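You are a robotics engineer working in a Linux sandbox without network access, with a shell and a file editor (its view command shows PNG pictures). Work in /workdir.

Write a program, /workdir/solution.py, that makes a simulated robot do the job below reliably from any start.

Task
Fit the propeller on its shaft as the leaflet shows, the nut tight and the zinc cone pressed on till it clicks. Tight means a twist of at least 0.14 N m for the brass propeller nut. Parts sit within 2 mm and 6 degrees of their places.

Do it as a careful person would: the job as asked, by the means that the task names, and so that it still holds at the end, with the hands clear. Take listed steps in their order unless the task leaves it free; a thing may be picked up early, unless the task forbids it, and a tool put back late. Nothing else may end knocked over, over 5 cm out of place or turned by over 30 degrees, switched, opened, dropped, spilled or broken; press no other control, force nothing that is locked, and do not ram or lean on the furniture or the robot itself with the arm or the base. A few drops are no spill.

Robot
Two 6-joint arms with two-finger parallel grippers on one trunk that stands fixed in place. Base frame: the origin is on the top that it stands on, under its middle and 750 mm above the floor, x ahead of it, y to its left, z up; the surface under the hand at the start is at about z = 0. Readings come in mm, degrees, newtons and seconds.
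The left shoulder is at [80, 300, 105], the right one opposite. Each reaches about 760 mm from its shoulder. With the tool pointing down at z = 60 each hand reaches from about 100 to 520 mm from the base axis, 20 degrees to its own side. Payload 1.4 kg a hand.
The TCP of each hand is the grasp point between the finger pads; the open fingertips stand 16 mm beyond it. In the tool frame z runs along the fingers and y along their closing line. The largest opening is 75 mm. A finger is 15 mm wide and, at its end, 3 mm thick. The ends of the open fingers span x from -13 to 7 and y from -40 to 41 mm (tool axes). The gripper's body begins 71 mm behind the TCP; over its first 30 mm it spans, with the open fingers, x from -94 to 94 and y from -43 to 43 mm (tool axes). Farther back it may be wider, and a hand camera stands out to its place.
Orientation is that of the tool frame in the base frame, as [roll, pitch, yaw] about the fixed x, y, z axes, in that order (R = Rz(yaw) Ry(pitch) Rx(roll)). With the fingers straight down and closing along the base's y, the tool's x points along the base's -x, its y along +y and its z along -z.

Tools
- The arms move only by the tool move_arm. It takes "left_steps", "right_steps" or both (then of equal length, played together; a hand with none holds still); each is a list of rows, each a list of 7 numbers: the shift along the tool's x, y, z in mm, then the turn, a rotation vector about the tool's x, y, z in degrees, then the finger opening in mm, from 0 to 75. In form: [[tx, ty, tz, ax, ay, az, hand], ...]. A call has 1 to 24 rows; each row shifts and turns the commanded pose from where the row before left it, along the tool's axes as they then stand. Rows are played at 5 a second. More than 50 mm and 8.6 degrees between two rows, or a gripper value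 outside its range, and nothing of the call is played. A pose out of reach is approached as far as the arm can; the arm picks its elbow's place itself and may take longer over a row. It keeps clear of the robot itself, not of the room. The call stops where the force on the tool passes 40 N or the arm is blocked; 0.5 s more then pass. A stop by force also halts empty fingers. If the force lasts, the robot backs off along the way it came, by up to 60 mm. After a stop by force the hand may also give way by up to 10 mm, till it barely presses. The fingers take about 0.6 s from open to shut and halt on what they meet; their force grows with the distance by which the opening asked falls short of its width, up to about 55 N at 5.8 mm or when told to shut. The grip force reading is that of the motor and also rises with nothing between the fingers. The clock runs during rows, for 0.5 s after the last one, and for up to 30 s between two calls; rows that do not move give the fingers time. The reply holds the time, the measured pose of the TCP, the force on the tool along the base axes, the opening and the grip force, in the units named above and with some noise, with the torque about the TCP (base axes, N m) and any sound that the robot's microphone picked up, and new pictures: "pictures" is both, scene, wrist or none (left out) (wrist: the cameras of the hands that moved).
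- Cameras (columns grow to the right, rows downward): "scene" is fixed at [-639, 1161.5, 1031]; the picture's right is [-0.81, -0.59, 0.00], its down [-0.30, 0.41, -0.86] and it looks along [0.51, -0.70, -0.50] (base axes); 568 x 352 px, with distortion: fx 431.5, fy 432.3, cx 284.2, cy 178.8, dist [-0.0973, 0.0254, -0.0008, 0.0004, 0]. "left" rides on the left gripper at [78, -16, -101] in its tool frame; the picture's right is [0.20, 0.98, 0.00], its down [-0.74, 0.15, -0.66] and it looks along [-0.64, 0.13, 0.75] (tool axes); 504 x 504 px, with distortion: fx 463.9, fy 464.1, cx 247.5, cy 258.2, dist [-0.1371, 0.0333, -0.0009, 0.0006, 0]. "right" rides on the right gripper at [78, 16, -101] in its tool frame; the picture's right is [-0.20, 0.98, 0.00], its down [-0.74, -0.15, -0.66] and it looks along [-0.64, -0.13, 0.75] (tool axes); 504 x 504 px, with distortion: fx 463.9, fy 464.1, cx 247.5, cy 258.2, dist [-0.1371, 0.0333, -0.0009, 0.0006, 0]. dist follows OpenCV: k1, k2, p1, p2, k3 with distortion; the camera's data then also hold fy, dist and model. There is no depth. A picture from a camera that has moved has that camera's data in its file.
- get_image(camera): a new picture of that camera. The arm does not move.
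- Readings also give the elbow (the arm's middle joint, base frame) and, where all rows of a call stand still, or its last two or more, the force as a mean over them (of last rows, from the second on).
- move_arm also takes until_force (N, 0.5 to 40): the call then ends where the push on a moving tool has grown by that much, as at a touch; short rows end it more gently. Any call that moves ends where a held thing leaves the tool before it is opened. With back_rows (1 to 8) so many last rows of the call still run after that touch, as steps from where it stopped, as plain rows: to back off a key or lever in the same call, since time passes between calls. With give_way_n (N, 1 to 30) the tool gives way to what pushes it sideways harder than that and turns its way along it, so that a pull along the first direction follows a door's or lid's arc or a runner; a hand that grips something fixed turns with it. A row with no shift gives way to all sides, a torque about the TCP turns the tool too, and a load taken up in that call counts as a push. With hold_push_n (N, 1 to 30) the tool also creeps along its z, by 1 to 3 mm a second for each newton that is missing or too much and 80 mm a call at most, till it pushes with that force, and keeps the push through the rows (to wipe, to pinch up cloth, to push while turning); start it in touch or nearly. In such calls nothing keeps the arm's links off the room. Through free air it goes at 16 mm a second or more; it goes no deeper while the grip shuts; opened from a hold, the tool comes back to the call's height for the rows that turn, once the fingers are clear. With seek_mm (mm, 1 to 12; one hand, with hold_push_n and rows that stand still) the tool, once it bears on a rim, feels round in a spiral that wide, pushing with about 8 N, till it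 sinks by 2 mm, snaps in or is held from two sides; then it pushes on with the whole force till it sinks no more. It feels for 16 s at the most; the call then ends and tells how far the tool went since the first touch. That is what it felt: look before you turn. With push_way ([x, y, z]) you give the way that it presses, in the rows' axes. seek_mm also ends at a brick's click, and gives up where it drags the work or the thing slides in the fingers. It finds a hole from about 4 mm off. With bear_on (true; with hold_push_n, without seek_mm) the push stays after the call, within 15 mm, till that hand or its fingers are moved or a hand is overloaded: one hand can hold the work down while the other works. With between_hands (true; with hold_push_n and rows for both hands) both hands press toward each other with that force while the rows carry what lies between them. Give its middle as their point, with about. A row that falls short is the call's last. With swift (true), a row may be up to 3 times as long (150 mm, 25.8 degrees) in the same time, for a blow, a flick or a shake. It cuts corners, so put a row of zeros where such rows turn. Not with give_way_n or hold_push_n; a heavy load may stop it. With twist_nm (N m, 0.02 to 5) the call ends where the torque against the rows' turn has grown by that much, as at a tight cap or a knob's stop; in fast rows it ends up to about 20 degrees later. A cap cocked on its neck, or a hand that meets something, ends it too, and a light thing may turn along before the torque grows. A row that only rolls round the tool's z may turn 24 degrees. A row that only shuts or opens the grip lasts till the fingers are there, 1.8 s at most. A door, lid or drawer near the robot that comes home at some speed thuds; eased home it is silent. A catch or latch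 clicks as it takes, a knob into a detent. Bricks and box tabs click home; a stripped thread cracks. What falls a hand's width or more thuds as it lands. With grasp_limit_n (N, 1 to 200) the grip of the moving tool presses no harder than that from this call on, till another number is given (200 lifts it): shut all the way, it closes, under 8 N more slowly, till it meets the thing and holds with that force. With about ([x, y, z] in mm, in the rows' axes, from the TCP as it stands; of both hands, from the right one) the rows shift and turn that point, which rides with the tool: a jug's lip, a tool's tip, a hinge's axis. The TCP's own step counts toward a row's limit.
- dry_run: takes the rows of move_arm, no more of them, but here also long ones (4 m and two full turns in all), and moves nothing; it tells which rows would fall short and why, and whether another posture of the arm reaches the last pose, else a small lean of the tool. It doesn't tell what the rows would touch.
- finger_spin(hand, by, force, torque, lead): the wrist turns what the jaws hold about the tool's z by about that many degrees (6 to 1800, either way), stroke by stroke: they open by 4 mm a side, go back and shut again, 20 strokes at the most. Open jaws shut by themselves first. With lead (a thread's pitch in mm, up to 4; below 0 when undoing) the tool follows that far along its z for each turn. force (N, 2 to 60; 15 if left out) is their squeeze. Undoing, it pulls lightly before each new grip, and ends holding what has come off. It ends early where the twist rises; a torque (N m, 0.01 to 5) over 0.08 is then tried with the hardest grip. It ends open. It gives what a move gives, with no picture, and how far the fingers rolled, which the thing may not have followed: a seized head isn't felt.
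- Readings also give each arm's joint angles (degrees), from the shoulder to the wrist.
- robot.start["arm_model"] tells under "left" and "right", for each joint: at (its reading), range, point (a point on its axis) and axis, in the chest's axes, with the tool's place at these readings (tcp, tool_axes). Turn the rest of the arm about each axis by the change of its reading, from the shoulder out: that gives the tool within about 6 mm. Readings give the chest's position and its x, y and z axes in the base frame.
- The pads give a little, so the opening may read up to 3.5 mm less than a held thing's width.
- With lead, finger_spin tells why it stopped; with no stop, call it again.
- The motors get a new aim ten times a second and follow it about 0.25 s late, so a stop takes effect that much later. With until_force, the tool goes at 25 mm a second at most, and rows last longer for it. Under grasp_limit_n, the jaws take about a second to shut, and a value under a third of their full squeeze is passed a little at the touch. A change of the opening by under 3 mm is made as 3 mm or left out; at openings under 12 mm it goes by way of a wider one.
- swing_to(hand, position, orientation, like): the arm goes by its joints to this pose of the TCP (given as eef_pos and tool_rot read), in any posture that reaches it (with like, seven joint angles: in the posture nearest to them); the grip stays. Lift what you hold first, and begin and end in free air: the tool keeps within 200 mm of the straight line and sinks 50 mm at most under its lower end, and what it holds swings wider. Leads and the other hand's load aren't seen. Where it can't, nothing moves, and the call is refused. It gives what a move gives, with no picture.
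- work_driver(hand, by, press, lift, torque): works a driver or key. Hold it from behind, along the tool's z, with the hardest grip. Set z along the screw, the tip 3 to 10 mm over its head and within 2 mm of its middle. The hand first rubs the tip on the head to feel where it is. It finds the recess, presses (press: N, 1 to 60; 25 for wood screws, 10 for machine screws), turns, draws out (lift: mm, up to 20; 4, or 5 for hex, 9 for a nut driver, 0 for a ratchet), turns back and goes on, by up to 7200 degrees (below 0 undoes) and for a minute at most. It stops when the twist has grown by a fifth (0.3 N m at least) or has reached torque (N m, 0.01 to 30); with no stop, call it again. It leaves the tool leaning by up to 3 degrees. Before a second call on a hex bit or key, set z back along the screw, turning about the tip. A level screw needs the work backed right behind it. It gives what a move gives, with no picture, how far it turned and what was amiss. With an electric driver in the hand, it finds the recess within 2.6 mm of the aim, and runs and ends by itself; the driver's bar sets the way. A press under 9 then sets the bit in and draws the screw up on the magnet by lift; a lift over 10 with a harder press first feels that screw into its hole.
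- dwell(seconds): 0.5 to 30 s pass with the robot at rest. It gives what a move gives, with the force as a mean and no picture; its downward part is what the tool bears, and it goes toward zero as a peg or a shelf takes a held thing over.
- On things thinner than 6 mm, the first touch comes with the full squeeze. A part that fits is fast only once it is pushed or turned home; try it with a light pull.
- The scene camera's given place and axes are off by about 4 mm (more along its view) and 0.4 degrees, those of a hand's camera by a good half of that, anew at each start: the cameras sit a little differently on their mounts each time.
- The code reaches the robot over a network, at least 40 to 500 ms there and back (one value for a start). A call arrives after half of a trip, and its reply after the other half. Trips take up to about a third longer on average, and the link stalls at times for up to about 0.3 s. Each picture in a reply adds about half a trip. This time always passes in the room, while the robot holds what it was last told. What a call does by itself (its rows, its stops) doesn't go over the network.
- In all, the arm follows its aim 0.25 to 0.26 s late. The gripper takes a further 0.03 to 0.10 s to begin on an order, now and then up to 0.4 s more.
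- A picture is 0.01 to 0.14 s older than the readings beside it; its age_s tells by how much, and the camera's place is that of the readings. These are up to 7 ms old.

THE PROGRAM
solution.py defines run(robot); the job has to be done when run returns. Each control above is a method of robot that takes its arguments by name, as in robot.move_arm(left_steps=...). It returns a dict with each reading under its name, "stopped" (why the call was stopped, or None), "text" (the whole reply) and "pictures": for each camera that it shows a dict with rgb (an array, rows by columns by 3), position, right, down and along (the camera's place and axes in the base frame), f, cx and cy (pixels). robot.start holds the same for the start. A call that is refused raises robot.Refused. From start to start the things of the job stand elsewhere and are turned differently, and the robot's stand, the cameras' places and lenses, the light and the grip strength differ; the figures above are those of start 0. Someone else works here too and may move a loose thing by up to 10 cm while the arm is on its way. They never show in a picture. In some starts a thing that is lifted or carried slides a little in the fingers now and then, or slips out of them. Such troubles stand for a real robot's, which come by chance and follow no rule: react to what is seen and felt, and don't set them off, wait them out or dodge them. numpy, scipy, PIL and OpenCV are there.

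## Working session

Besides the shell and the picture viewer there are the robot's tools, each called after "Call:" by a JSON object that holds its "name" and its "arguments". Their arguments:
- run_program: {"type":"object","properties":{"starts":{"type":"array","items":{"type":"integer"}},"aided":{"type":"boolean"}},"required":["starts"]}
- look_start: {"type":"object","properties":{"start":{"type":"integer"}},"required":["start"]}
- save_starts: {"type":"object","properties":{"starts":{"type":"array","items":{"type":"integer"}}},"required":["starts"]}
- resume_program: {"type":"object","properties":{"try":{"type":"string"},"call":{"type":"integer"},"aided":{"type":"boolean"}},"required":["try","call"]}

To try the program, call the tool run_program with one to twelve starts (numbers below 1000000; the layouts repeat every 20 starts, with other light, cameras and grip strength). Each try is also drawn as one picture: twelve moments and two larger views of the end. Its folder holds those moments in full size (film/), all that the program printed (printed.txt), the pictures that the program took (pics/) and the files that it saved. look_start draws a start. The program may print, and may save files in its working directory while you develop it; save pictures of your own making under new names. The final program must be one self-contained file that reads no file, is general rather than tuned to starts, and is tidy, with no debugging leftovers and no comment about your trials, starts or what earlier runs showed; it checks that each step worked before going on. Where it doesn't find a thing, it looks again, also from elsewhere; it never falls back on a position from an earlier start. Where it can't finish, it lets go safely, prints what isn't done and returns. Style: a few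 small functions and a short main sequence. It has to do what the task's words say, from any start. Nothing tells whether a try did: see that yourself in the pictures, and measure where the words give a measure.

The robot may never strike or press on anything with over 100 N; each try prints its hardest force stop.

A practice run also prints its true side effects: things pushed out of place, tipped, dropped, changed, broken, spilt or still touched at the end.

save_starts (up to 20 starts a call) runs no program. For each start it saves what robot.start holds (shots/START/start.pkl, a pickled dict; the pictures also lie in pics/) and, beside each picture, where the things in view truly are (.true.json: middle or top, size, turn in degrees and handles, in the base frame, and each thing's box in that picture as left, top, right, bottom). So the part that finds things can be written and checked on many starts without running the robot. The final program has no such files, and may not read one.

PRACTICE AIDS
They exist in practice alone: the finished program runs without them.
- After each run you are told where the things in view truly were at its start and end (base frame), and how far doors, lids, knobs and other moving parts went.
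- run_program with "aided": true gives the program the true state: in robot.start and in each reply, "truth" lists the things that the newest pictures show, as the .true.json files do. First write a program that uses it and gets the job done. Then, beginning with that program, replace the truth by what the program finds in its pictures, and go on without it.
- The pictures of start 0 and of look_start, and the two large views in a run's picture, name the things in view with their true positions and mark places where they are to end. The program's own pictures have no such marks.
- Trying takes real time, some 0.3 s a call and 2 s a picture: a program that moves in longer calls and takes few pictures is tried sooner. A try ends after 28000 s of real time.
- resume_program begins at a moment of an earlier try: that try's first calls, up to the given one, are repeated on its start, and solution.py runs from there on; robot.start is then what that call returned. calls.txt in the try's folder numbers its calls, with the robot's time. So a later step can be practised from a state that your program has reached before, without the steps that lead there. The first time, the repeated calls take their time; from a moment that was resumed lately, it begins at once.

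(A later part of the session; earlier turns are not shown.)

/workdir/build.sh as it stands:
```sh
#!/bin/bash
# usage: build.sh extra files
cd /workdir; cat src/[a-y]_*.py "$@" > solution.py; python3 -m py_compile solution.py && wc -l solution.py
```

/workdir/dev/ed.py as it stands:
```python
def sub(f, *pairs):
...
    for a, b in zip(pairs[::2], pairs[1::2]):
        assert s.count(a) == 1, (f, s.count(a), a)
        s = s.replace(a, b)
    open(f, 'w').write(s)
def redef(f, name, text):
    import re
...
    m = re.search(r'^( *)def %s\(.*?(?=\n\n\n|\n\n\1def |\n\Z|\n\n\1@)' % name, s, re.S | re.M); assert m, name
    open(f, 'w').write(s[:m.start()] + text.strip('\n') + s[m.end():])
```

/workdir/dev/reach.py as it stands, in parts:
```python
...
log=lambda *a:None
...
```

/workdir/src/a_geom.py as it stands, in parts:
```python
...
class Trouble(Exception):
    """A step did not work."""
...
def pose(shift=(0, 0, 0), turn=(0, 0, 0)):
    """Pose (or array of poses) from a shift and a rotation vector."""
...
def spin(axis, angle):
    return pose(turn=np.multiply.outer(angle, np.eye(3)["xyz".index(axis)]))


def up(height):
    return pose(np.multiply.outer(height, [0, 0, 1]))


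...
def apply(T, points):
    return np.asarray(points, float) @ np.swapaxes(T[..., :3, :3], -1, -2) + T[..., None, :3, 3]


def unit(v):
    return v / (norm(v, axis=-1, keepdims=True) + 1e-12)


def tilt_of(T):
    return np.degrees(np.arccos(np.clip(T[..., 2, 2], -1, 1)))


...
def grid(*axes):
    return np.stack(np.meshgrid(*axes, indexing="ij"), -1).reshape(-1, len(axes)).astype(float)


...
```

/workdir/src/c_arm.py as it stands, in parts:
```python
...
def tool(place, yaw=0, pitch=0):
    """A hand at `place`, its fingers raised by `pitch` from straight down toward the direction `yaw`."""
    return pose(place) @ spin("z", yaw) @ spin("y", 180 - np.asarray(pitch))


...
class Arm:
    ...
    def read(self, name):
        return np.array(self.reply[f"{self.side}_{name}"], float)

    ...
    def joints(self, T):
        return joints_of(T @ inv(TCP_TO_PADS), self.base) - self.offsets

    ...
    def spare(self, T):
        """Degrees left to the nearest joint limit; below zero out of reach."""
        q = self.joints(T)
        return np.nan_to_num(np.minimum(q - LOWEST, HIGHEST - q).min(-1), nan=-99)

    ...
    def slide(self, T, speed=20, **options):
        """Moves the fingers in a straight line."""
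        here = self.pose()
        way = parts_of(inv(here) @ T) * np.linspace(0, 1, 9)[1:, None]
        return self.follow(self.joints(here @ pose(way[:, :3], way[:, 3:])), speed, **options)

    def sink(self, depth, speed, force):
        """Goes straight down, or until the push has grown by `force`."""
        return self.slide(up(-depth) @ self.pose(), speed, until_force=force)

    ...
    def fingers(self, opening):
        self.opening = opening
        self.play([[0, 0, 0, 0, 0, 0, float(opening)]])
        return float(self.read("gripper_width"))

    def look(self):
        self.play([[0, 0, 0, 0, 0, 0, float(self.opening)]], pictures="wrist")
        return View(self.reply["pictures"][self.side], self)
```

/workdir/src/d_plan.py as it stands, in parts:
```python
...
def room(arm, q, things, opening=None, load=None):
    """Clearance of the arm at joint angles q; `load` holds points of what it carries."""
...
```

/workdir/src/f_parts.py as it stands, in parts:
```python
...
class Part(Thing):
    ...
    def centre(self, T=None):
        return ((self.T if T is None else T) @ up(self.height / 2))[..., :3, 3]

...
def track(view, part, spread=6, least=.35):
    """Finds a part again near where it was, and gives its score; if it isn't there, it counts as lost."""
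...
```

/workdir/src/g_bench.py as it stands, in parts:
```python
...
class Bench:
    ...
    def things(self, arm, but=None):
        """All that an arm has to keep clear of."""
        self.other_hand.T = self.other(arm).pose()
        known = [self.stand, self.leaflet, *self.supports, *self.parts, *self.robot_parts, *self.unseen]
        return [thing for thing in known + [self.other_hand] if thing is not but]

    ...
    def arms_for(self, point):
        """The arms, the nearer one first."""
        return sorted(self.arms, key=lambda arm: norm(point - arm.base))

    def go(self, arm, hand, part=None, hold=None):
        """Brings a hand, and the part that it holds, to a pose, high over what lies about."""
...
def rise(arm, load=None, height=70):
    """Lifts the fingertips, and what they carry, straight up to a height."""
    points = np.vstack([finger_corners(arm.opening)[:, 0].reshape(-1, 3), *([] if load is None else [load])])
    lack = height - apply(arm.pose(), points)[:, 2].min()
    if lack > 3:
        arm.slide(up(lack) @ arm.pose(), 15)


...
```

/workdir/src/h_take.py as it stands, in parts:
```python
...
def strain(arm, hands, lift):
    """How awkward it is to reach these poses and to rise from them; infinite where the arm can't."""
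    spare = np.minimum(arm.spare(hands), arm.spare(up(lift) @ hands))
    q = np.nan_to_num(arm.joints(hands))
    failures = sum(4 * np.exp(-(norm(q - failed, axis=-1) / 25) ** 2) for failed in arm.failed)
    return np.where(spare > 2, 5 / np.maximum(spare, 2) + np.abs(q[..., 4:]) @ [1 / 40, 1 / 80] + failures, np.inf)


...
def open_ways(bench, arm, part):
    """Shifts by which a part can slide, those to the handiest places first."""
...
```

```bash
cd /workdir; cat src/g_bench.py src/i_fit.py src/j_job.py
```

```text
# ---------------------------------------------------------------- the bench

class Bench:
    """The arms, and all that is known about what stands before them."""

    def __init__(self, robot):
        self.robot = robot
        self.arms = self.left, self.right = Arm(robot, "left"), Arm(robot, "right")
        self.stand = Thing("stand", STAND, "blue", margin=1)
        self.leaflet = Thing("leaflet", LEAFLET, "grey", [rod(141, -90, 0, 4, longer=69, at=LEAFLET[0].at)], margin=5)
        self.boards = {arm: Thing("board", BOARD, "wood", BOARD + PEGS[arm.side]) for arm in self.arms}
        self.table = Thing("table", [rod(1000, -99, 0, 4)], T=pose())
        self.supports = [self.table, *self.boards.values()]
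        self.lid = Thing("what loose parts may reach up to", [rod(1000, -99, 55, 4)], T=pose())
        self.parts, self.out, self.held = make_parts(), set(self.arms), None
        self.robot_parts = [Thing("arm's foot", [rod(62, 0, 150)], T=pose(arm.base)) for arm in self.arms]
        self.robot_parts.append(Thing("trunk", [rod(70, 0, 400)], T=pose()))
        self.other_hand = Thing("other hand", [Body([(-230, 100), (-70, 100), (16, 45)], 4)])
        self.unseen = [Thing("what is not seen yet", [rod(600, 0, 80, 4)], T=pose()),
                       Thing("what is not seen yet", [rod(100, 0, 300, 4, longer=500)], T=pose([560, 0, 0]))]

    def loose(self):
        return [part for part in self.parts if not part.fitted]

    def things(self, arm, but=None):
        """All that an arm has to keep clear of."""
        self.other_hand.T = self.other(arm).pose()
        known = [self.stand, self.leaflet, *self.supports, *self.parts, *self.robot_parts, *self.unseen]
        return [thing for thing in known + [self.other_hand] if thing is not but]

    def on_shaft(self, T, within=8):
        return norm((T - self.stand.T)[:2, 3]) < within

    def other(self, arm):
        return self.right if arm is self.left else self.left

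    def arms_for(self, point):
        """The arms, the nearer one first."""
        return sorted(self.arms, key=lambda arm: norm(point - arm.base))

    def go(self, arm, hand, part=None, hold=None):
        """Brings a hand, and the part that it holds, to a pose, high over what lies about."""
        if self.other(arm) in self.out:
            self.park(self.other(arm))
        self.out.add(arm)
        load = None if part is None else apply(inv(hold), part.skin)
        rise(arm, load)
        travel(arm, hand, self.things(arm, part) + [self.lid], load)

    def park(self, arm):
        rise(arm)
        travel(arm, high_pose(arm, -20), self.things(arm) + [self.lid])
        self.out.discard(arm)

    def view_of(self, arm, target, distance, yaw=0, pitch=10):
        """A picture of a place, taken by this arm or, if it can't get a view, by the other."""
        screens = [part for part in self.parts if part.fitted and part.name == "propeller"]
        for arm in arm, self.other(arm):
            things = [thing for thing in self.things(arm) if thing is not self.other_hand] + [self.lid]
            arm.opening = OPEN
            for hand in viewpoints(arm, np.array(target, float), things, screens, distance, yaw, pitch)[:1]:
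                self.go(arm, hand)
                return arm.look()
        return arm.look()


def rise(arm, load=None, height=70):
    """Lifts the fingertips, and what they carry, straight up to a height."""
    points = np.vstack([finger_corners(arm.opening)[:, 0].reshape(-1, 3), *([] if load is None else [load])])
    lack = height - apply(arm.pose(), points)[:, 2].min()
    if lack > 3:
        arm.slide(up(lack) @ arm.pose(), 15)


def high_pose(arm, inward, pitch=15):
    """The hand drawn in, higher than the shaft, swung by `inward` toward the middle."""
    return pose(arm.base) @ spin("z", -arm.sign * inward) @ tool([155, 0, 192], 0, pitch)


def find_stand(bench, arm):
    """A first measurement of the stand; once its place is known, the arm looks there."""
    for k, (pitch, inward) in enumerate(product((15, 25), (50, 30, 70, 60, 40, 15))):
        if bench.stand.T is None:
            arm.follow([arm.joints(high_pose(arm, inward, pitch))])
            view = arm.look()
        else:
            view = bench.view_of(arm, bench.stand.T[:3, 3] + [0, 0, 45], 360, 15 * k * (-1) ** k, pitch)
        if first := sight_stand(view, bench.stand):
            return first
    raise Trouble("the shaft stand was not found")


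def measure_stand(bench, arm, sights):
    """Looks at the stand from several sides, which also shows how far the arm's readings are off."""
    sights.append(find_stand(bench, arm))
    for distance, yaw, pitch in ((270, 0, 10), (250, 50, 10), (250, -50, 10), (330, 0, 25)):
        calibrate(bench.arms, sights)
        view = bench.view_of(arm, bench.stand.T[:3, 3] + [0, 0, 45], distance, yaw, pitch)
        sights += filter(None, [sight_stand(view, bench.stand)])
    calibrate(bench.arms, sights)


def measure_board(bench, arm, sights, aims):
    """Finds an arm's board and looks it over; gives the views."""
    travel(arm, high_pose(arm, 0), bench.things(arm))
    board, views = bench.boards[arm], [arm.look()]
    earlier = [s[0] for s in sights if s[0].arm is arm]
    board.T = hunt(views + earlier, board, pose([290, arm.base[1], 0]), (50, 90, 2, .3, .3, 8))
    views += [bench.view_of(arm, board.T[:3, 3] + aim, 300, 0, -5) for aim in aims]
    board.T = hunt(views, board, board.T, (15, 15, 2, .3, .3, 3))
    sights += filter(None, [sight(view, board, [board.T], .04) for view in views])
    return views


def in_reach(bench, spot):
    """Whether a loose part could lie there: not in the leaflet, the stand's boss or the robot."""
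    solid = [bench.leaflet, *bench.robot_parts]
    return clearance(np.r_[spot[:2], 30][None], 0, solid) > -8 and norm(spot[:2] - bench.stand.T[:2, 3]) > 40


def spot_parts(bench, views, parts):
    """Finds the parts in the views; gives, for each, its likely poses with their scores, the best first."""
    found = []
    for view in views:
        view.place()
        for part in parts:
            for spot in spots(view, part.colour, part.size, 9 + part.height / 3)[:8]:
                if in_reach(bench, spot):
                    T, score = best_of(recognise(view, part, spot))
                    found.append((score * (1.15 - norm(T[:3, 3] - view.eye()) / 1500), part, T))
    found.sort(key=lambda f: -f[0])
    kept = []
    for score, part, T in found:
        if score > .25 and all(norm(part.centre(T) - other.centre(U)) > 22 for _, other, U in kept):
            kept.append((score, part, T))
    return {part: [(T, score) for score, other, T in kept if other is part] for part in parts}


def survey(bench):
    """Finds everything on the bench."""
    sights = []
    for arm in bench.arms:
        arm.slide(high_pose(arm, 0), 35)
    bench.park(bench.right)
    measure_stand(bench, bench.left, sights)
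    left_views = measure_board(bench, bench.left, sights, [(20, -110, 0), (20, 0, 0)])
    bench.park(bench.left)
    bench.out.add(bench.right)
    measure_stand(bench, bench.right, sights)
    right_views = measure_board(bench, bench.right, sights, grid([-60, 110], [-100, 0, 100], [0])[[0, 2, 5, 4, 3]])
    calibrate(bench.arms, sights)
    views = left_views + right_views + [s[0] for s in sights if s[1] is bench.stand]
    for view in views:
        view.place()
    bench.leaflet.T = hunt(views, bench.leaflet, pose([560, 25, 0]), (40, 90, .5, .1, .5, 4))
    propeller = bench.parts[1]
    found = {**spot_parts(bench, left_views, [propeller]),
             **spot_parts(bench, right_views, [part for part in bench.parts if part is not propeller])}
    for part, poses in found.items():
        if poses:
            part.seen_at(poses[0][0])
    bench.unseen = [Thing("what stands beside the boards", [rod(600, 0, 120, 4)], T=pose([300, board.T[1, 3] + 950 * arm.sign, 0]))
                    for arm, board in bench.boards.items()]


# ---------------------------------------------------------------- putting a part on the shaft

THREAD_START, THREAD_PITCH = 11.5, 1.75


def see_shaft(bench, view):
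    """How far from its known place the shaft appears in a view, as a shift; None if it doesn't show."""
    top = bench.stand.T @ up(TIP - 15)
    model = [body.moved(inv(top) @ thing.T, drawn=thing.name != "spacer") for thing in (bench.stand, *bench.parts)
             if thing not in bench.loose() for body in thing.model if body is not SHAFT]
    model.append(SHAFT.moved(up(15 - TIP)))
    T, score, info = fit([view], model, snap(view, model, top, 7)[0], (2, 2, 2, .3, .3, .3), ((4, 3), (3, 2, 2)))
    log('   shaft', T[:3, 3] - top[:3, 3], 'score %.2f' % score)  #DEV
    note(view, model, T)  #DEV
    return T[:3, 3] - top[:3, 3] if score > .22 else None


def see_on_shaft(bench, view, part, heights, turns=(0,)):
    """Looks for a part at these heights over its seat; gives its pose as seen and its height, or None twice."""
    shift = see_shaft(bench, view)
    seat = pose(bench.stand.T[:3, 3] + (0 if shift is None else shift)) @ up(part.seat) @ spin("z", yaw_of(part.T))
    fits = []
    for height, turn in product(heights, turns):
        model = part.model + [SHAFT.moved(up(-part.seat - height), drawn=False)] * (part.name != "cone")
        T = fit([view], model, seat @ up(height) @ spin("z", turn), (1, 1, 4, 2, 2, 10))[0]
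        likely = norm((T - seat)[:2, 3]) < 4 and colour_match(view, part, T)[0] > .15
        fits.append((T, edge_match(view, model, T) * likely))
    T, score = best_of(fits)
    note(view, part.model, T)  #DEV
    log('   on shaft', part.name, parts_of(inv(seat) @ T), 'score %.2f' % score, 'true', true_offset(view.arm.reply, part))  #DEV
    return (T, (T - seat)[2, 3]) if score > (.5 if part.thin else .33) else (None, None)


def aim(bench, arm, part, hold, goal, shifts):
    """Looks at the held part over the shaft's tip; gives the hold, and the seat as it is seen from there."""
    lift = up(HOVER - part.seat)
    for _ in range(2):
        arm.slide(lift @ pose(np.mean(shifts or [[0, 0, 0]], 0)) @ goal @ hold)
        view = arm.look()
        hold = bench.held = in_hand(view, part, hold)
        view.hide(apply(arm.pose() @ inv(hold), part.skin))
        shows = view.at(view.free, view.pixel(apply(bench.stand.T, [[0, 0, TIP - 6]])))[0]
        shift = see_shaft(bench, view) if shows else None
        shifts += [] if shift is None else [shift]
        log('   aim', part.name, (arm.pose() @ inv(hold) - pose(np.mean(shifts or [[0, 0, 0]], 0)) @ goal)[:3, 3] + [0, 0, part.seat], 'yaw %.0f' % yaw_of(arm.pose()), 'true', true_offset(arm.reply, part))  #DEV
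    return hold, pose(np.mean(shifts or [[0, 0, 0]], 0)) @ goal


def height_of(arm, hold, seat):
    return (arm.pose() @ inv(hold) - seat)[2, 3]


def wiggle(arm, hold, radius, twist):
    """Works the held part down a little, in circles."""
    s = np.linspace(0, 1, 25)[1:]
    swell, phase = np.minimum(1, 5 * np.minimum(s, 1 - s)), 6 * np.pi * s
    shifts = np.c_[radius * swell * np.cos(phase), radius * swell * np.sin(phase), -5 * s]
    path = pose(shifts) @ arm.pose() @ inv(hold) @ spin("z", twist * np.sin(2 * np.pi * s)) @ hold
    arm.follow(arm.joints(path), 1.6, until_force=12)


def find_hole(bench, arm, part, hold):
    """Brings the part over the shaft's tip; where it lands on the tip, tries round about. Gives hold and seat."""
    goal, on_tip = seat_for(bench, arm, part, hold)[0], TIP - part.seat
    bench.go(arm, up(HOVER + 5 - part.seat) @ goal @ hold, part, hold)
    step, shifts = 1.8 if part.seat > 130 else 4.5, []
    for way in [0, 0], [-1, 0], [1, 0], [0, 1], [0, -1], [-2, 0], [2, 0]:
        hold, seat = aim(bench, arm, part, hold, goal, shifts)
        seat = pose(step * apply(spin("z", yaw_of(seat @ hold)), [[*way, 0]])[0]) @ seat
        arm.approach(up(on_tip + 3) @ seat @ hold)
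        log('   over', way, (arm.pose() @ inv(hold) - seat)[:3, 3], 'true', true_offset(arm.reply, part))  #DEV
        free = arm.sink(11, 1, 5)
        if 2 < on_tip - height_of(arm, hold, seat) < (6 if free else 9):
            wiggle(arm, hold, 1.2, 0)
            arm.sink(max(height_of(arm, hold, seat) - on_tip + 8, 1), 1, 6)
        log('   then', (arm.pose() @ inv(hold) - seat)[:3, 3] - [0, 0, on_tip], 'true', true_offset(arm.reply, part))  #DEV
        if height_of(arm, hold, seat) < on_tip - 6:
            return hold, seat
        arm.slide(up(8) @ arm.pose())
    raise Trouble(f"the {part.name} did not go over the shaft")


def lower(bench, arm, part, hold, seat):
    """Takes the part down the shaft, as far as it slides and the hand can follow."""
    heights = np.arange(height_of(arm, hold, seat), THREAD_START if part.name == "nut" else 0, -.5)
    placed = pose(bench.stand.T[:3, 3] + up(part.seat)[:3, 3] - seat[:3, 3]) @ seat
    free = np.cumprod(room(arm, arm.joints(up(heights) @ placed @ hold), [bench.stand]) > -1) if len(heights) else []
    bottom = height_of(arm, hold, seat) - .5 * sum(free)
    for _ in range(6):
        arm.sink(height_of(arm, hold, seat) - bottom + .5, 2.5, 6)
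        log('   height %.1f of %.1f' % (height_of(arm, hold, seat), bottom), 'true', true_offset(arm.reply, part))  #DEV
        if height_of(arm, hold, seat) < bottom + 5:
            return
        wiggle(arm, hold, 1.8, 6 * (part.name == "sleeve"))
        if height_of(arm, hold, seat) < bottom + 1:
            return


def press(arm):
    """Pushes the held cone down till it clicks; False if it doesn't."""
    for force in (20, 26, 32):
        if "snap" not in arm.heard and "click" not in arm.heard:
            arm.sink(12 + force / 4, 2, force)
            log('   pressed', arm.reply.get('heard'), arm.read('contact_force'))  #DEV
    if arm.read("contact_force")[2] > 10:
        arm.slide(up(2) @ arm.pose())
    return "snap" in arm.heard or "click" in arm.heard


def let_go(bench, arm, part):
    """Opens the hand and draws it off upward."""
    arm.fingers(max(part.opening, arm.opening))
    bench.held = None
    rise(arm, height=HOVER + part.height / 2 if bench.on_shaft(arm.pose(), 40) else 70)


def put_on(bench, part):
    arm, hold = fetch(bench, part)
    arm.heard = ""
    hold, seat = find_hole(bench, arm, part, hold)
    if part.name == "cone":
        part.home = press(arm)
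    else:
        lower(bench, arm, part, hold, seat)
    part.T = pose(bench.stand.T[:3, 3]) @ up(part.seat) @ spin("z", yaw_of(seat))
    let_go(bench, arm, part)


def make_safe(bench, part):
    """After trouble: lets go of the part where the shaft bears it, or else puts it down, and lifts the hand."""
    for arm in list(bench.out):
        if bench.held is not None:
            part.T, part.lost = arm.pose() @ inv(bench.held), True
            if arm.holding() and not (bench.on_shaft(part.T) and part.T[2, 3] < TIP - 4):
                put_down(bench, arm, part, bench.held)
        let_go(bench, arm, part)


def is_down(bench, part):
    """Whether a part that was let go at the shaft has reached its seat; the nut, its thread."""
    if part.T is None or not bench.on_shaft(part.T, 30):
        return False
    target = bench.stand.T[:3, 3] + [0, 0, (TIP + part.seat + part.height) / 2]
    view = bench.view_of(next(iter(bench.out)), target, 240, 0, 10)
    rest = THREAD_START if part.name == "nut" else 0
    T, height = see_on_shaft(bench, view, part, [rest])
    if T is None:
        T, height = see_on_shaft(bench, view, part, np.arange(0, TIP + 2 - part.seat, 3.), (0, 30))
    part.lost = T is None
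    if not part.lost:
        part.seen_at(pose(bench.stand.T[:3, 3]) @ up(part.seat + height) @ spin("z", yaw_of(T)))
    return not part.lost and height < rest + 3 and (part.home or part.name != "cone")


# ---------------------------------------------------------------- tightening the nut

TIGHT, WIDE = .4, 54


def stroke_for(bench, nut):
    """The arm and hold that turn the nut farthest at a time, and the range of the hand's yaw."""
    options = []
    for arm, pitch in product(bench.arms, range(15, 46, 5)):
        hold, yaws = up(nut.grip + 1) @ tool([0, 0, 0], 0, pitch) @ pose(-PINCH), np.arange(-112, 113, 2.)
        yaws += arm.bearing(nut.centre())
        hands = pose(bench.stand.T[:3, 3]) @ up(nut.seat) @ spin("z", yaws) @ hold
        usable = np.isfinite(strain(arm, hands, 35))
        things = [thing for thing in bench.things(arm, nut) if thing not in bench.parts[2:] + [bench.other_hand]]
        usable[usable] = room(arm, arm.joints(hands[usable]), things, WIDE) > 8
        for run in np.split(yaws, np.flatnonzero(~usable)):
            if len(run) > 1:
                span = run[-1] - run[1]
                stroke = 120 if span >= 122 else 60
                middle = np.clip(arm.bearing(nut.centre()), run[1] + stroke / 2, run[-1] - stroke / 2)
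                merit = min(span, stroke + 10) - abs(pitch - 28) / 3 - abs(middle - arm.bearing(nut.centre())) / 4
                options.append(((arm, hold, middle - stroke / 2, middle + stroke / 2), merit))
    return best_of(options)[0]


def by_flats(nut, foot, hold, most):
    """The hand's pose at the nut's flats, turned back as far as it may be."""
    return pose(foot) @ spin("z", most + 4 - (most + 4 - yaw_of(nut.T) - 30) % 60) @ hold


def swing(arm, foot, yaw):
    """Turns the gripped nut clockwise, bearing on it lightly. Gives the angle, and whether the twist ended it."""
    s, start = np.linspace(0, 1, 25)[1:], yaw_of(arm.pose())
    turn = spin("z", ((yaw - start + 180) % 360 - 180) * s)
    free = arm.follow(arm.joints(pose(foot) @ up(-s) @ turn @ pose(-foot) @ arm.pose()), twist_nm=TIGHT)
    return (start - yaw_of(arm.pose()) + 180) % 360 - 180, not free


def see_nut(bench, arm, nut):
    """Updates the nut's height and turn; gives its foot as it is seen from the hand."""
    for _ in range(2):
        view = arm.look()
        T, height = see_on_shaft(bench, view, nut, nut.T[2, 3] - nut.seat + np.array([0, 2, -2]), (0, 20, -20))
        if T is not None:
            nut.T = pose(bench.stand.T[:3, 3]) @ up(nut.seat + height) @ spin("z", yaw_of(T))
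            return T[:3, 3]
        arm.slide(up(6) @ arm.pose())
    raise Trouble("the nut is not seen on the shaft")


def tighten(bench, nut):
    """Turns the nut down stroke by stroke, until it has twice withstood the full twist on its seat."""
    arm, hold, least, most = stroke_for(bench, nut)
    log('   strokes', arm.side, 'pitch %.0f' % (180 - tilt_of(hold)), least, most)  #DEV
    foot, stops, doubt = nut.T[:3, 3], 0, True
    bench.go(arm, up(30) @ by_flats(nut, foot, hold, most))
    arm.opening = WIDE
    for stroke in range(80):
        arm.slide(by_flats(nut, foot, hold, most))
        if doubt or stroke % 4 == 0:
            foot = see_nut(bench, arm, nut)
        if stops >= 2 and nut.T[2, 3] < nut.seat + 2.6:
            return let_go(bench, arm, nut)
        if stops > 4:
            raise Trouble("the nut jammed before it was down")
        arm.slide(by_flats(nut, foot, hold, most), 5)
        doubt = abs(arm.fingers(0) - nut.width + 1) > 1.8
        if not doubt:
            turned, doubt = swing(arm, foot, least)
            log('   stroke', stroke, 'w', arm.read('gripper_width'), 'turned %.0f' % turned, doubt, 'M', arm.read('ft_torque') * 100, 'F', arm.read('contact_force'), 'true', true_offset(arm.reply, nut))  #DEV
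            stops = stops * (turned < 20) + doubt
            sunk = up(-min(THREAD_PITCH * turned / 360, max(nut.T[2, 3] - nut.seat, 0)))
            foot, nut.T = apply(sunk, [foot])[0], sunk @ pose(nut.T[:3, 3]) @ spin("z", yaw_of(arm.pose()) - 30)
        else: log('   not flats', arm.read('gripper_width'))  #DEV
        arm.fingers(WIDE)
    raise Trouble("the nut did not come tight")


# ---------------------------------------------------------------- the job

ATTEMPTS = 10


def fit_part(bench, part):
    """Puts a part on the shaft and sees that it is down; after trouble, looks at how things stand and goes on."""
    for attempt in range(ATTEMPTS):
        try:
            if attempt:
                make_safe(bench, part)
            if not is_down(bench, part):
                put_on(bench, part)
                if not is_down(bench, part):
                    raise Trouble("it is not down on its seat")
            if part.name == "nut":
                tighten(bench, part)
            part.T[2, 3], part.fitted = part.seat, True
            return
        except Trouble as trouble:
            print(f"{part.name}: {trouble}")
            log('!! TROUBLE', trouble)  #DEV
    raise Trouble(f"the {part.name} could not be fitted")


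def clear_hands(bench):
    """Lets go of what is still held and draws the hands back, as far as that can be done."""
    for _ in range(3):
        try:
            for part in bench.loose()[:1]:
                make_safe(bench, part)
            for arm in list(bench.out):
                bench.park(arm)
            return
        except (Trouble, bench.robot.Refused) as trouble:
            print(f"clearing the hands: {trouble}")


def run(robot):
    robot = Rec(robot)  #DEV
    bench = Bench(robot)
    try:
        survey(bench)
        for part in bench.parts:
            log('==', part.name)  #DEV
            STATES.append(state_of(bench))  #DEV
            fit_part(bench, part)
        import resource; log('== DONE', time.process_time(), resource.getrusage(0).ru_maxrss // 1024, 'MB')  #DEV
    except (Trouble, robot.Refused) as trouble:
        print(f"Stopped: {trouble}. Not fitted: {', '.join(part.name for part in bench.loose())}.")
        log('!! FAILED', trouble)  #DEV
    except Exception: import traceback; log('!! FAILED', traceback.format_exc()); print('CRASH')  #DEV
    clear_hands(bench)
    robot.save(states=STATES, notes=save_notes(), poses=POSES)  #DEV
```

```bash
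cd /workdir; cat dev/rec.py dev/drop.py dev/res.py dev/x_res.py dev/ed.py; ls dev runs | head -100; df -h . | tail -1; free -m
```

```text
# ---- development recorder
import pickle, time, sys
def log(*a): print(*a, file=open('log.txt', 'a'))
np.set_printoptions(suppress=True, linewidth=200, precision=1)
class Rec:
    def __init__(s, robot):
        s.r = robot; s.start = robot.start; s.Refused = robot.Refused; s.n = 0; s.calls = [s.strip(robot.start)]; s.last = robot.start
    def strip(s, r):
        r = dict(r); r['pictures'] = {k: {a: b for a, b in v.items() if a != 'rgb'} for k, v in (r.get('pictures') or {}).items()}; return r
    def __getattr__(s, name):
        def f(**kw):
            r = getattr(s.r, name)(**kw); s.n += 1; s.last = r; s.calls.append(s.strip(r))
            side = 'left' if 'left_steps' in kw or kw.get('hand') == 'left' else 'right'
            rows = np.array(kw.get(side + '_steps', [[0] * 7]))
            if name != 'dry_run':
                log(f'  #{s.n} t{r["t"]} {side[0]} n{len(rows)} d{rows[:, :6].sum(0)} w{rows[-1, 6]:.0f}', {k: v for k, v in kw.items() if 'steps' not in k}, '->', r[side + '_eef_pos'], 'F', r[side + '_contact_force'], 'M', r[side + '_ft_torque'], 'w', r[side + '_gripper_width'], 'g', r[side + '_grip_force'], '|'.join(l for l in r['text'].split('\n') if not l.startswith(('left', 'right', 'chest', 't:', 'truth'))), {k: v for k, v in r.items() if not k.startswith(('left', 'right', 'chest')) and k not in ('t', 'truth', 'text', 'stopped', 'pictures')} or '')
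            return r
        return f
    def save(s, **extra): pickle.dump(dict(calls=s.calls, **extra), open('log.pkl', 'wb'))
def truth(r, name):
    for t in r.get('truth', []):
        if name in t['name']: return t
KEY={'thrust washer':'thrust','sleeve':'sleeve','spacer':'spacer','lock washer':'lock w','nut':'propeller nut','cone':'cone','propeller':'white prop'}
STATES=[]; NOTES=[]; POSES=[]; TRUE={}
def note(view, model, T):
    if view.arm is not None: NOTES.append((view.__dict__.setdefault("uid", len(NOTES)), view.arm.side, view.pixel(apply(T, view.outline(model, T)[0])), view.arm.robot.n if hasattr(view.arm.robot,'n') else 0)); POSES.append((NOTES[-1][3], view.arm.side, sys._getframe(1).f_code.co_name, getattr(sys._getframe(1).f_locals.get('part'), 'name', ''), T.copy()))
def true_offset(r, part):
    t = truth(r, KEY[part.name]); s = truth(r, 'shaft stand')
    if s: TRUE['stand'] = s
    s = TRUE.get('stand')
    if t and s: return f"{np.array(t['centre']) - [*s['centre'][:2], part.height / 2]} tilt {t['tilt']} yaw {t['yaw']}"
def save_notes():
    out = {}
    for i, view, px, n in NOTES: out.setdefault(i, [n, view, []])[2].append(px.astype(np.float32))
    return list(out.values())
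def state_of(bench):
    return dict(n=bench.robot.n, arms=[(a.offsets, a.mount, a.cast, a.opening) for a in bench.arms], poses=[None if t.T is None else t.T.copy() for t in (bench.stand, bench.leaflet, *bench.boards.values(), *bench.parts)], fitted=[p.fitted for p in bench.parts], lost=[p.lost for p in bench.parts], out=[a.side for a in bench.out])
def restore(robot, st):
    global find_mount, colour_cast
    find_mount = lambda *a: None; colour_cast = lambda *a: None
    robot.start = dict(robot.start); robot.start['pictures'] = {'left': {'rgb': 0}, 'right': {'rgb': 0}}
    bench = Bench(robot); bench.unseen = []; robot.n = st["n"]; robot.calls = robot.calls[:1] + [dict(pictures={})] * st["n"]
    for a, v in zip(bench.arms, st['arms']): a.offsets, a.mount, a.cast, a.opening = v
    for t, T in zip((bench.stand, bench.leaflet, *bench.boards.values(), *bench.parts), st['poses']): t.T = T
    for p, f in zip(bench.parts, st['fitted']): p.fitted = f
    for p, f in zip(bench.parts, st['lost']): p.lost = f
    bench.out = {a for a in bench.arms if a.side in st['out']}
    return bench


# ---- stress test: lets each part fall once on its way
DROPPED = {}
_go = Bench.go
def go_and_drop(self, arm, hand, part=None, hold=None):
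    rng = DROPPED.setdefault('rng', np.random.default_rng(int(abs(self.stand.T[0, 3]) * 1000)))
    if part is None or DROPPED.get(part.name, 0) >= 1:
        return _go(self, arm, hand, part, hold)
    DROPPED[part.name] = DROPPED.get(part.name, 0) + 1
    play = arm.play
    def dropping(rows, **options):
        if len(rows) < 5: return play(rows, **options)
        k = int(rng.integers(0, max(1, min(len(rows), 24) * .95)))
        rows = rows[:k] + [r[:6] + [min(75, part.width + 10.)] for r in rows[k:k + 3]]
        arm.play = play
        play(rows); arm.opening = part.opening; log('   DROP', part.name, k, arm.pose()[:3, 3])
        raise Trouble('test drop')
    arm.play = dropping
    try: _go(self, arm, hand, part, hold)
    finally: arm.play = play
Bench.go = go_and_drop
ATTEMPTS = 6
# usage: res.py run,k,count[,call,side] ... [extra files]
import sys,pickle,base64,subprocess
extra=[x for x in sys.argv[1:] if x.endswith('.py')]; S={}
for a in [x.split(',') for x in sys.argv[1:] if x not in extra]:
    D=pickle.load(open(f'/workdir/runs/{a[0]}/log.pkl','rb')); k=int(a[1]); st=dict([s for s in D['states'] if sum(s['fitted'])==k][0],k=k,count=int(a[2]),drop=None)
    if len(a)>3: st.update(n=int(a[3]),drop=a[4])
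    S[D['calls'][st['n']]['t']]=st; print(a[0],'resume at call',st['n'])
open('/workdir/dev/state.py','w').write(f"\nimport base64\nSTARTS = pickle.loads(base64.b64decode({base64.b64encode(pickle.dumps(S))}))\n")
subprocess.run(['/workdir/build.sh','dev/rec.py','dev/state.py','dev/x_res.py',*extra])


def run(robot):
    STATE = STARTS[min(STARTS, key=lambda t: abs(t - robot.start['t']))]
    robot = Rec(robot)
    bench = restore(robot, STATE); k = STATE['k']
    if STATE['drop']:
        arm = getattr(bench, STATE['drop']); bench.out = {arm}; arm.opening = 60
        part = bench.parts[k]; part.T, part.lost = pose(arm.pose()[:3, 3]), True
    try:
        for part in bench.parts[k:k + STATE['count']]:
            log('==', part.name); STATES.append(state_of(bench))
            fit_part(bench, part)
        log('== DONE', time.process_time())
    except (Trouble, robot.Refused) as trouble: log('!! FAILED', trouble); print('FAILED')
    except Exception: import traceback; log('!! FAILED', traceback.format_exc()); print('CRASH')
    clear_hands(bench)
    robot.save(states=STATES, notes=save_notes(), poses=POSES)
ATTEMPTS = 4
def sub(f, *pairs):
    f = '/workdir/src/' + f.replace('.py', '') + '.py'; s = open(f).read()
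    for a, b in zip(pairs[::2], pairs[1::2]):
        assert s.count(a) == 1, (f, s.count(a), a)
        s = s.replace(a, b)
    open(f, 'w').write(s)
def redef(f, name, text):
    import re
    f = '/workdir/src/' + f.replace('.py', '') + '.py'; s = open(f).read()
    m = re.search(r'^( *)def %s\(.*?(?=\n\n\n|\n\n\1def |\n\Z|\n\n\1@)' % name, s, re.S | re.M); assert m, name
    open(f, 'w').write(s[:m.start()] + text.strip('\n') + s[m.end():])
dev:
absent.py
boards.py
core.py
crop.py
drop.py
ed.py
kin.py
l.sh
lg.sh
lib0.py
lib1.py
mk.py
mont.py
offs009.pkl
ov.py
reach.py
rec.py
res.py
routes.py
see.py
sleeves.pkl
standfits.pkl
stat.py
state.py
t1.py
t10.py
t2.py
t3.py
t4.py
t5.py
t6.py
t7.py
t8.py
t9.py
u1.py
u10.py
u2.py
u3.py
u4.py
u4r.py
u5.py
u6.py
u7.py
u8.py
u9.py
v1.py
v2.py
v3.py
v4.py
vis.py
x_a.py
x_all.py
x_cone.py
x_nut.py
x_res.py
x_seek.py
x_self.py
x_survey.py
x_survey2.py

runs:
002_start1
003_start0
004_start0
005_start0
005_start10
005_start5
006_start12
007_start15
008_start15
009_start0
009_start1
009_start10
009_start13
009_start14
009_start16
009_start17
009_start3
009_start4
009_start6
009_start8
009_start9
010_start10
010_start12
010_start14
010_start2
010_start5
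010_start9
011_start2
012_start2
013_start2
014_start2
015_start2
016_start2
017_start2
018_start2
019_start2
020_start14
020_start2
/dev/vda        252G  3.9G   78G   5% /
               total        used        free      shared  buff/cache   available
Mem:            3984         355        3458          13         397        3628
Swap:              0           0           0
```

```bash
cd /workdir; cat dev/reach.py dev/core.py dev/l.sh dev/lg.sh dev/see.py dev/stat.py; ls runs | tail -40 | tr '\n' ' '
```

```text
# map of where a fallen part can be gripped (g), raked (r) or neither (.)
exec(open('/workdir/dev/core.py').read())
log=lambda *a:None
D=load(sys.argv[1]); k=int(sys.argv[2]); b=bench_of(D,k); part=b.parts[k]; print(b.stand.T[:3,3],yaw_of(b.stand.T))
for a in b.arms: a.pose=lambda a=a:high_pose(a,-20)
for r in map(float,sys.argv[3].split(',')):
    out=''
    for ang in range(0,360,30):
        p=b.stand.T[:3,3]+[r*np.cos(np.radians(ang)),r*np.sin(np.radians(ang)),0]
        z=min(z for z in (0,9.2,13.5,30) if z==30 or clearance(p+[[0,0,z+1.5]],0,[b.stand,*b.supports])>0)
        part.T=pose(p+[0,0,z]); c='.'
        if not in_reach(b,p): out+='x'; continue
        for arm in b.arms:
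            w,cost=holds(part,np.arange(-45,46,5))
            if cheapest(b,arm,part,part.T@w,cost,70,900): c='g'; break
        else:
            try: plan_rake(b,part); c='r'
            except Trouble: pass
        out+=c
    print(r,out,flush=True)
import glob,pickle,json,sys,time
for f in sorted(glob.glob('/workdir/src/[a-y]_*.py')): exec(compile(open(f).read(),f,'exec'))
np.set_printoptions(suppress=True,linewidth=200,precision=2)
class Fake:
    def __init__(s,st): s.start=pickle.load(open(f'/workdir/shots/{st%20}/start.pkl','rb')) if isinstance(st,int) else st
def truths(st):
    T={}
    for f in glob.glob(f'/workdir/shots/{st%20}/pics/*.true.json'):
        d=json.load(open(f)); d=d.get('things',d) if isinstance(d,dict) else d
        for t in d: T[t['name']]=t
    return T
def draw(view,model,T,im=None,col=(255,0,0),s=1):
    im=cv2.resize(view.rgb,None,fx=s,fy=s,interpolation=cv2.INTER_CUBIC) if im is None else im
    P,D=view.outline(model,T)
    for u in view.pixel(apply(T,P)): cv2.circle(im,tuple(np.int32(((u+.5)*s-.5)*16)),10,col,-1,cv2.LINE_AA,4)
    return im
def sheet(ims,cols,size=None,out='/workdir/pics/m.png'):
    ims=[cv2.resize(i,(size,size),interpolation=cv2.INTER_AREA) if size else i for i in ims]
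    ims=[np.ascontiguousarray(i[::-1,::-1]) for i in ims]
    for k,i in enumerate(ims): cv2.putText(i,str(k),(3,13),0,.45,(255,255,0),1)
    ims+=[0*ims[0]]*(-len(ims)%cols)
    cv2.imwrite(out,np.vstack([np.hstack(ims[k:k+cols]) for k in range(0,len(ims),cols)])[...,::-1])
def load(run):
    D=pickle.load(open(f'/workdir/runs/{run}/log.pkl','rb'))
    first=len([c for c in D['calls'] if len(c)==1]); F={cam:iter(sorted(glob.glob(f'/workdir/runs/{run}/pics/*_{cam}.png'),key=lambda f:int(f.split('/')[-1].split('_')[0]))) for cam in ('left','right','scene')}
    if first: D['calls'][0]['pictures']={}; F={cam:iter(list(F[cam])[-sum(cam in c['pictures'] for c in D['calls']):]) for cam in F}
    for n,c in enumerate(D['calls']):
        for cam,p in c['pictures'].items(): p['rgb']=cv2.imread(next(F[cam]))[...,::-1].copy()
    return D
def views_of(D,offsets=None):
    arms={s:Arm(Fake(D['calls'][0]),s) for s in ('left','right')}; out=[]
    if offsets:
        for s in arms: arms[s].offsets=offsets[s]
    for n,c in enumerate(D['calls']):
        for cam,p in c['pictures'].items():
            if cam!='scene':
                arms[cam].reply=c; v=View(p,arms[cam]); v.n=n; v.reply=c; out.append(v)
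    return arms,out
def alltruth(D):
    T={}
    for c in D['calls'][::-1]:
        for t in c.get('truth',[]): T[t['name']]=t
    return T
def bench_of(D,k):
    st=D['states'][k]; bench=Bench(Fake(D['calls'][0])); bench.unseen=[]
    for a,v in zip(bench.arms,st['arms']): a.offsets,a.mount,a.cast,a.opening=v; a.reply=D['calls'][st['n']]
    for t,T in zip((bench.stand,bench.leaflet,*bench.boards.values(),*bench.parts),st['poses']): t.T=T
    for p,f,l in zip(bench.parts,st['fitted'],st['lost']): p.fitted=f; p.lost=l
    return bench
log=print; note=lambda *a:None; truth=lambda *a:None; KEY={p.name:p.name for p in make_parts()}; true_offset=lambda *a:None
#!/bin/bash
# usage: l.sh run from-pattern [width]
R=$1; [ "$R" = - ] && R=$(ls /workdir/runs | tail -1)
sed -n "/$2/,\$p" /workdir/runs/$R/log.txt | grep -v '^  #[^|]*g [0-9.]*  *$' | sed "s/  */ /g; s/ d\[.* g [0-9.]* / /; s/the force on the tool changed by as much as was asked; the commanded pose now lies on the row.s line, as far along as the tool got/FORCE/; s/ {.*//; s/stopped in row/STOP/; s/ (\(right\|left\) hand)//" | cut -c1-${3:-200}
#!/bin/bash
# usage: lg.sh run from [calls]
if [ -n "$3" ]; then sed -n "/$2/,\$p" /workdir/runs/$1/log.txt | grep -v "'pictures'" | sed 's/ -> / /; s/{} //; s/  */ /g; s/stopped in row/STOP/; s/ (.* hand): the force on the tool/ F/' | cut -c1-${4:-170}
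else sed -n "/$2/,\$p" /workdir/runs/$1/log.txt | grep -v '^  #[^|]*g [0-9.]*  *$' | sed 's/  */ /g; s/ d\[.*stopped in row/ STOP/; s/ (.* hand): the force on the tool/ F/' | cut -c1-150; fi
# usage: see.py run calls(comma) [size] [crop x0,y0,x1,y1 in the turned picture] [raw]
exec(open('/workdir/dev/core.py').read())
run=sys.argv[1]; D=load(run); ims=[]
notes={}
for n,side,px in D.get('notes',[]): notes.setdefault((n,side),[]).extend(px)
size=int(sys.argv[3]) if len(sys.argv)>3 else 380
crop=list(map(int,sys.argv[4].split(','))) if len(sys.argv)>4 else [0,60,504,504]
s=size/(crop[2]-crop[0])
for n in map(int,sys.argv[2].split(',')):
    while n<len(D['calls']) and not D['calls'][n]['pictures']: n+=1
    if n>=len(D['calls']): continue
    for cam,p in D['calls'][n]['pictures'].items():
        if cam=='scene': continue
        im=p['rgb'][::-1,::-1][crop[1]:crop[3],crop[0]:crop[2]]
        im=np.ascontiguousarray(cv2.resize(im,None,fx=s,fy=s,interpolation=cv2.INTER_CUBIC if s>1 else cv2.INTER_AREA))
        if 'raw' not in sys.argv:
          for k,px in enumerate(notes.get((n,cam),[])):
            for u in (503-px)-crop[:2]: cv2.circle(im,tuple(np.int32(((u+.5)*s-.5)*16)),8,[(255,0,0),(0,255,0),(255,0,255)][k%3],-1,cv2.LINE_AA,4)
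        cv2.putText(im,f'{n}{cam[0]}',(3,13),0,.45,(255,255,0),1); ims.append(im)
cols=min(len(ims),1540//size); ims+=[0*ims[0]]*(-len(ims)%cols)
cv2.imwrite('/workdir/pics/m.png',np.vstack([np.hstack(ims[k:k+cols]) for k in range(0,len(ims),cols)])[...,::-1])
# usage: stat.py run-globs : one line a run, then aim biases
import glob,re,sys,numpy as np,collections
np.set_printoptions(suppress=True,precision=1)
B=collections.defaultdict(list); H=collections.defaultdict(list)
num=lambda s:np.array(s.split(),float)
for d in sorted(sum([glob.glob('/workdir/runs/'+a+'*') for a in sys.argv[1:]],[])):
    L=open(d+'/log.txt').read(); part=None; tries=collections.Counter(); picks=collections.Counter(); wig=collections.Counter()
    for l in L.split('\n'):
        if l.startswith('== '): part=l[3:].split()[0]
        m=re.match(r'\s+aim (.*?) \[(.*?)\] yaw (\S+) true \[(.*?)\]',l)
        if m and m[1]!='propeller':
            e=num(m[4])-num(m[2]); a=np.radians(float(m[3])); B[m[1]].append([e[0]*np.cos(a)+e[1]*np.sin(a),-e[0]*np.sin(a)+e[1]*np.cos(a),e[2]])
        m=re.match(r'\s+on shaft (.*?) \[(.*?)\] score (\S+) true \[(.*?)\]',l)
        if m and float(m[3])>.3: H[m[1]].append([num(m[2])[2]-num(m[4])[2]+{'thrust washer':50,'propeller':59,'sleeve':71,'spacer':124,'lock washer':132,'nut':134.5,'cone':148}[m[1]],float(m[3])])
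        tries[part]+=l.startswith('   over'); picks[part]+='at grasp' in l; wig[part]+=l.startswith('   height')
    P=['thrust','propeller','sleeve','spacer','lock','nut','cone']; f=lambda c:''.join(str(min(c[p],9)) for p in P)
    st=re.findall(r'stroke \d+ w \S+ turned (\S+) (\S+)',L)
    print(d.split('/')[-1],'DONE' if '== DONE' in L else 'FAILED','picks',f(picks),'overs',f(tries),'lowers',f(wig),'strokes',len(st),[a for a,b in st if b=='True'],'notflats',L.count('not flats'),'trouble',L.count('TROUBLE'),'slips',L.count('TROUBLE stopped'),'thud',L.count("heard: thud"))
if '-q' not in sys.argv:
    for k,v in B.items(): print(k,len(v),'true-est fwd/side/z',np.mean(v,0),'sd',np.std(v,0))
    for k,v in H.items(): print(k,len(v),'on-shaft height error, score',np.mean(v,0).round(2),'min',np.min(v,0).round(2),'max',np.max(v,0).round(2))
021_start2 021_start9 022_start10 022_start12 022_start5 022_start9 023_start15 023_start17 023_start19 023_start3 023_start6 024_start17 025_start13 025_start16 025_start17 025_start6 025_start8 026_start0 026_start1 026_start11 026_start18 026_start4 026_start7 027_start15 027_start2 027_start4 027_start7 028_start4 029_start4 030_start15 031_start2 032_start1 032_start10 032_start3 032_start5 032_start8 032_start9 033_start3 034_start5 035_start8 
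```

```bash
cd /workdir; cp -r src /tmp/src_before_rake2; python3 - <<'EOF'
exec(open('/workdir/dev/ed.py').read())
redef('h_take','plan_rake','''
def plan_rake(bench, part):
    """An arm, its hand's pose with the shut fingertips on top of the part, and the shift to draw the part by."""
    top = np.r_[part.centre()[:2], apply(part.T, part.face)[:, 2].max()]
    yaw, pitch, roll = grid(np.arange(0, 360, 15), np.arange(0, 61, 7.5), np.arange(0, 360, 30)).T
    for arm in bench.arms_for(top):
        others = [thing for thing in bench.things(arm, part) if thing is not bench.other_hand]

        def passable(hands, stages):
            for before, after in stages:
                hands = hands[arm.spare(before @ hands @ after) > 2]
                hands = hands[room(arm, arm.joints(before @ hands @ after), others, 1) > -1]
            return hands

        hands = tool(top, yaw, pitch) @ spin("z", roll) @ up(-16)
        cost = strain(arm, hands, 10) + pitch / 10
        hands = hands[np.argsort(cost)[:np.isfinite(cost).sum()]]
        hands = passable(hands, [(up(0), up(0)), (up(0), up(-25)), (up(10), up(-60)), (up(35), up(-60))])[:60]
        for shift in open_ways(bench, arm, part) if len(hands) else []:
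            for hand in passable(hands, [(stage, up(0)) for stage in (shift, up(60) @ shift, pose(shift[:3, 3] / 2))]):
                return arm, hand, shift
    raise Trouble(f"the {part.name} can't be reached")
''')
redef('h_take','rake','''
def rake(bench, part):
    """Draws a part that can't be gripped where it lies into the open."""
    arm, hand, shift = plan_rake(bench, part)
    log('   rake', arm.side, part.centre(), shift[:3, 3], 'pitch %.0f' % (180 - tilt_of(hand)), arm.joints(hand))  #DEV
    hand[:3, 3] -= part.centre()
    arm.fingers(0)
    bench.go(arm, up(35) @ pose(part.centre()) @ hand @ up(-60))
    arm.slide(up(10) @ pose(part.centre()) @ hand @ up(-60))
    arm.slide(pose(part.centre()) @ hand @ up(-25))
    track(arm.look(), part, 4, least=.28)
    arm.slide(up(4) @ pose(part.centre()) @ hand, 5, until_force=10)
    arm.sink(10, 1.5, 4)
    arm.slide(up(-1) @ shift @ arm.pose(), 5, until_force=12)
    part.T = shift @ part.T
    rise(arm)
''')
EOF
time python3 dev/reach.py 032_start1 3 55,70,85,100,115,130
```

```text
[332.96 154.11   0.  ] 8.69193285044108
55.0 ........r...
70.0 ..rrr.rrrrr.
85.0 .rrrrr.rrrrr
100.0 .rgggrggrggr
115.0 .rgggggggggr
130.0 .rggggggggg.
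real	0m59.239s
user	1m49.378s
sys	0m4.656s
```

```bash
cd /workdir; python3 dev/res.py 032_start3,3,1,256,right 032_start5,3,1,214,right 032_start8,5,1,332,right 027_start4,2,1,147,right; ls runs/032_start3 runs/032_start3/.. | head -20; head -c 600 runs/034_start5/printed.txt
```

```text
1595 solution.py
032_start3 resume at call 256
032_start5 resume at call 214
032_start8 resume at call 332
027_start4 resume at call 147
runs/032_start3:
calls.txt
film
film.png
log.pkl
log.txt
pics
printed.txt
solution.py

runs/032_start3/..:
002_start1
003_start0
004_start0
005_start0
005_start10
005_start5
006_start12
007_start15
008_start15
spacer: the spacer was not found
spacer: the spacer was not found
spacer: the spacer was not found
spacer: the spacer was not found
FAILED
```

Call:
{"name": "resume_program", "arguments": {"try": "032_start5", "call": 214, "aided": true}}

```text
start 5: the program ran to its end; ended at 547 s after 61 calls; force stops 0; side effects: none; picture: runs/036_start5/film.png
truly, at the start (base frame, mm): propeller shaft stand middle [211.0, 52.0, 80.0], turned -69.0 degrees; brass thrust washer middle [422.0, -108.0, 14.0], turned 165.0 degrees; white propeller middle [330.0, 303.0, 37.0], turned -90.0 degrees; orange drive sleeve middle [351.0, -166.0, 36.0], turned 16.0 degrees; steel spacer middle [226.0, -112.0, 13.0], turned -166.0 degrees; dark lock washer middle [296.0, -118.0, 18.0], turned -90.0 degrees; brass propeller nut middle [358.0, -289.0, 15.0], turned -12.0 degrees; zinc nose cone middle [417.0, -284.0, 25.0], turned 10.0 degrees; propeller board middle [327.0, 312.0, 11.0], turned -90.0 degrees; hardware board middle [326.0, -188.0, 11.0], turned -90.0 degrees; propeller leaflet middle [590.0, 60.0, 133.0], turned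 -89.0 degrees
truly, at the end (base frame, mm): propeller shaft stand middle [211.0, 52.0, 80.0], turned -69.0 degrees; white propeller middle [201.0, 54.0, 87.0], turned -157.0 degrees; orange drive sleeve middle [211.0, 52.0, 98.0], turned 113.0 degrees; steel spacer middle [192.0, -4.0, 19.0], turned 8.0 degrees; dark lock washer middle [296.0, -118.0, 18.0], turned -90.0 degrees; brass propeller nut middle [358.0, -289.0, 15.0], turned -12.0 degrees; zinc nose cone middle [411.0, -285.0, 25.0], turned 10.0 degrees; propeller board middle [326.0, 312.0, 11.0], turned -90.0 degrees; hardware board middle [326.0, -188.0, 11.0], turned -90.0 degrees; used spark plug middle [260.0, -595.0, 45.0], turned -180.0 degrees; spark plug block middle [224.0, -595.0, 15.0], turned -180.0 degrees; spark plug tester test key middle [384.0, -722.0, 50.0], slid to -0.0 (shut 0.0, open 2.0)
truly, parts that move: plug tester hood turns from 0 (shut) to 100 (open) degrees: -0 at the start, -0 to -0 on the way, -0 at the end; spark plug tester test key slides from 0 (shut) to 2 (open) mm: -0 at the start, -0 to -0 on the way, -0 at the end
spacer: the spacer can't be reached
spacer: the spacer can't be reached
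spacer: the spacer can't be reached
spacer: the spacer can't be reached
FAILED
```

```bash
cd /workdir; python3 - <<'EOF'
exec(open('/workdir/dev/ed.py').read())
sub('h_take','''    top = np.r_[part.centre()[:2], apply(part.T, part.face)[:, 2].max()]
    yaw, pitch, roll = grid(np.arange(0, 360, 15), np.arange(0, 61, 7.5), np.arange(0, 360, 30)).T
    for arm in bench.arms_for(top):
''','''    top = np.r_[part.centre()[:2], apply(part.T, part.face)[:, 2].max()]
    rim = unit((top - bench.stand.T[:3, 3]) * [1, 1, 0]) * (part.width / 2 - 4)
    yaw, pitch, roll = grid(np.arange(0, 360, 15), np.arange(0, 61, 7.5), np.arange(0, 360, 30)).T
    for top, arm in product((top, top + rim), bench.arms_for(top)):
''')
EOF
python3 dev/res.py 032_start3,3,1,256,right 032_start5,3,1,214,right 032_start8,5,1,332,right 027_start4,2,1,147,right
```

```text
1596 solution.py
032_start3 resume at call 256
032_start5 resume at call 214
032_start8 resume at call 332
027_start4 resume at call 147
```

Call:
{"name": "resume_program", "arguments": {"try": "032_start5", "call": 214, "aided": true}}

```text
start 5: the program ran to its end; ended at 1209 s after 383 calls; force stops 0; side effects: none; picture: runs/037_start5/film.png
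truly, at the start (base frame, mm): propeller shaft stand middle [211.0, 52.0, 80.0], turned -69.0 degrees; brass thrust washer middle [422.0, -108.0, 14.0], turned 165.0 degrees; white propeller middle [330.0, 303.0, 37.0], turned -90.0 degrees; orange drive sleeve middle [351.0, -166.0, 36.0], turned 16.0 degrees; steel spacer middle [226.0, -112.0, 13.0], turned -166.0 degrees; dark lock washer middle [296.0, -118.0, 18.0], turned -90.0 degrees; brass propeller nut middle [358.0, -289.0, 15.0], turned -12.0 degrees; zinc nose cone middle [417.0, -284.0, 25.0], turned 10.0 degrees; propeller board middle [327.0, 312.0, 11.0], turned -90.0 degrees; hardware board middle [326.0, -188.0, 11.0], turned -90.0 degrees; propeller leaflet middle [590.0, 60.0, 133.0], turned -89.0 degrees
truly, at the end (base frame, mm): propeller shaft stand middle [211.0, 52.0, 80.0], turned -69.0 degrees; white propeller middle [201.0, 54.0, 87.0], turned -157.0 degrees; orange drive sleeve middle [211.0, 52.0, 98.0], turned 113.0 degrees; steel spacer middle [193.0, 0.0, 19.0], turned 8.0 degrees; dark lock washer middle [296.0, -118.0, 18.0], turned -90.0 degrees; brass propeller nut middle [358.0, -289.0, 15.0], turned -12.0 degrees; zinc nose cone middle [411.0, -285.0, 25.0], turned 10.0 degrees; propeller board middle [326.0, 312.0, 11.0], turned -90.0 degrees; hardware board middle [326.0, -188.0, 11.0], turned -90.0 degrees; used spark plug middle [260.0, -595.0, 45.0], turned -180.0 degrees; spark plug block middle [224.0, -595.0, 15.0], turned -180.0 degrees; spark plug tester test key middle [384.0, -722.0, 50.0], slid to -0.0 (shut 0.0, open 2.0); plug tester hood middle [468.0, -700.0, 127.0], turned to -0.0 degrees (shut 0.0, open 100.0)
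truly, parts that move: plug tester hood turns from 0 (shut) to 100 (open) degrees: -0 at the start, -0 to -0 on the way, -0 at the end; spark plug tester test key slides from 0 (shut) to 2 (open) mm: -0 at the start, -0 to -0 on the way, -0 at the end
spacer: the spacer was not found
spacer: the spacer was not found
spacer: the spacer was not found
spacer: the spacer was not found
FAILED
```

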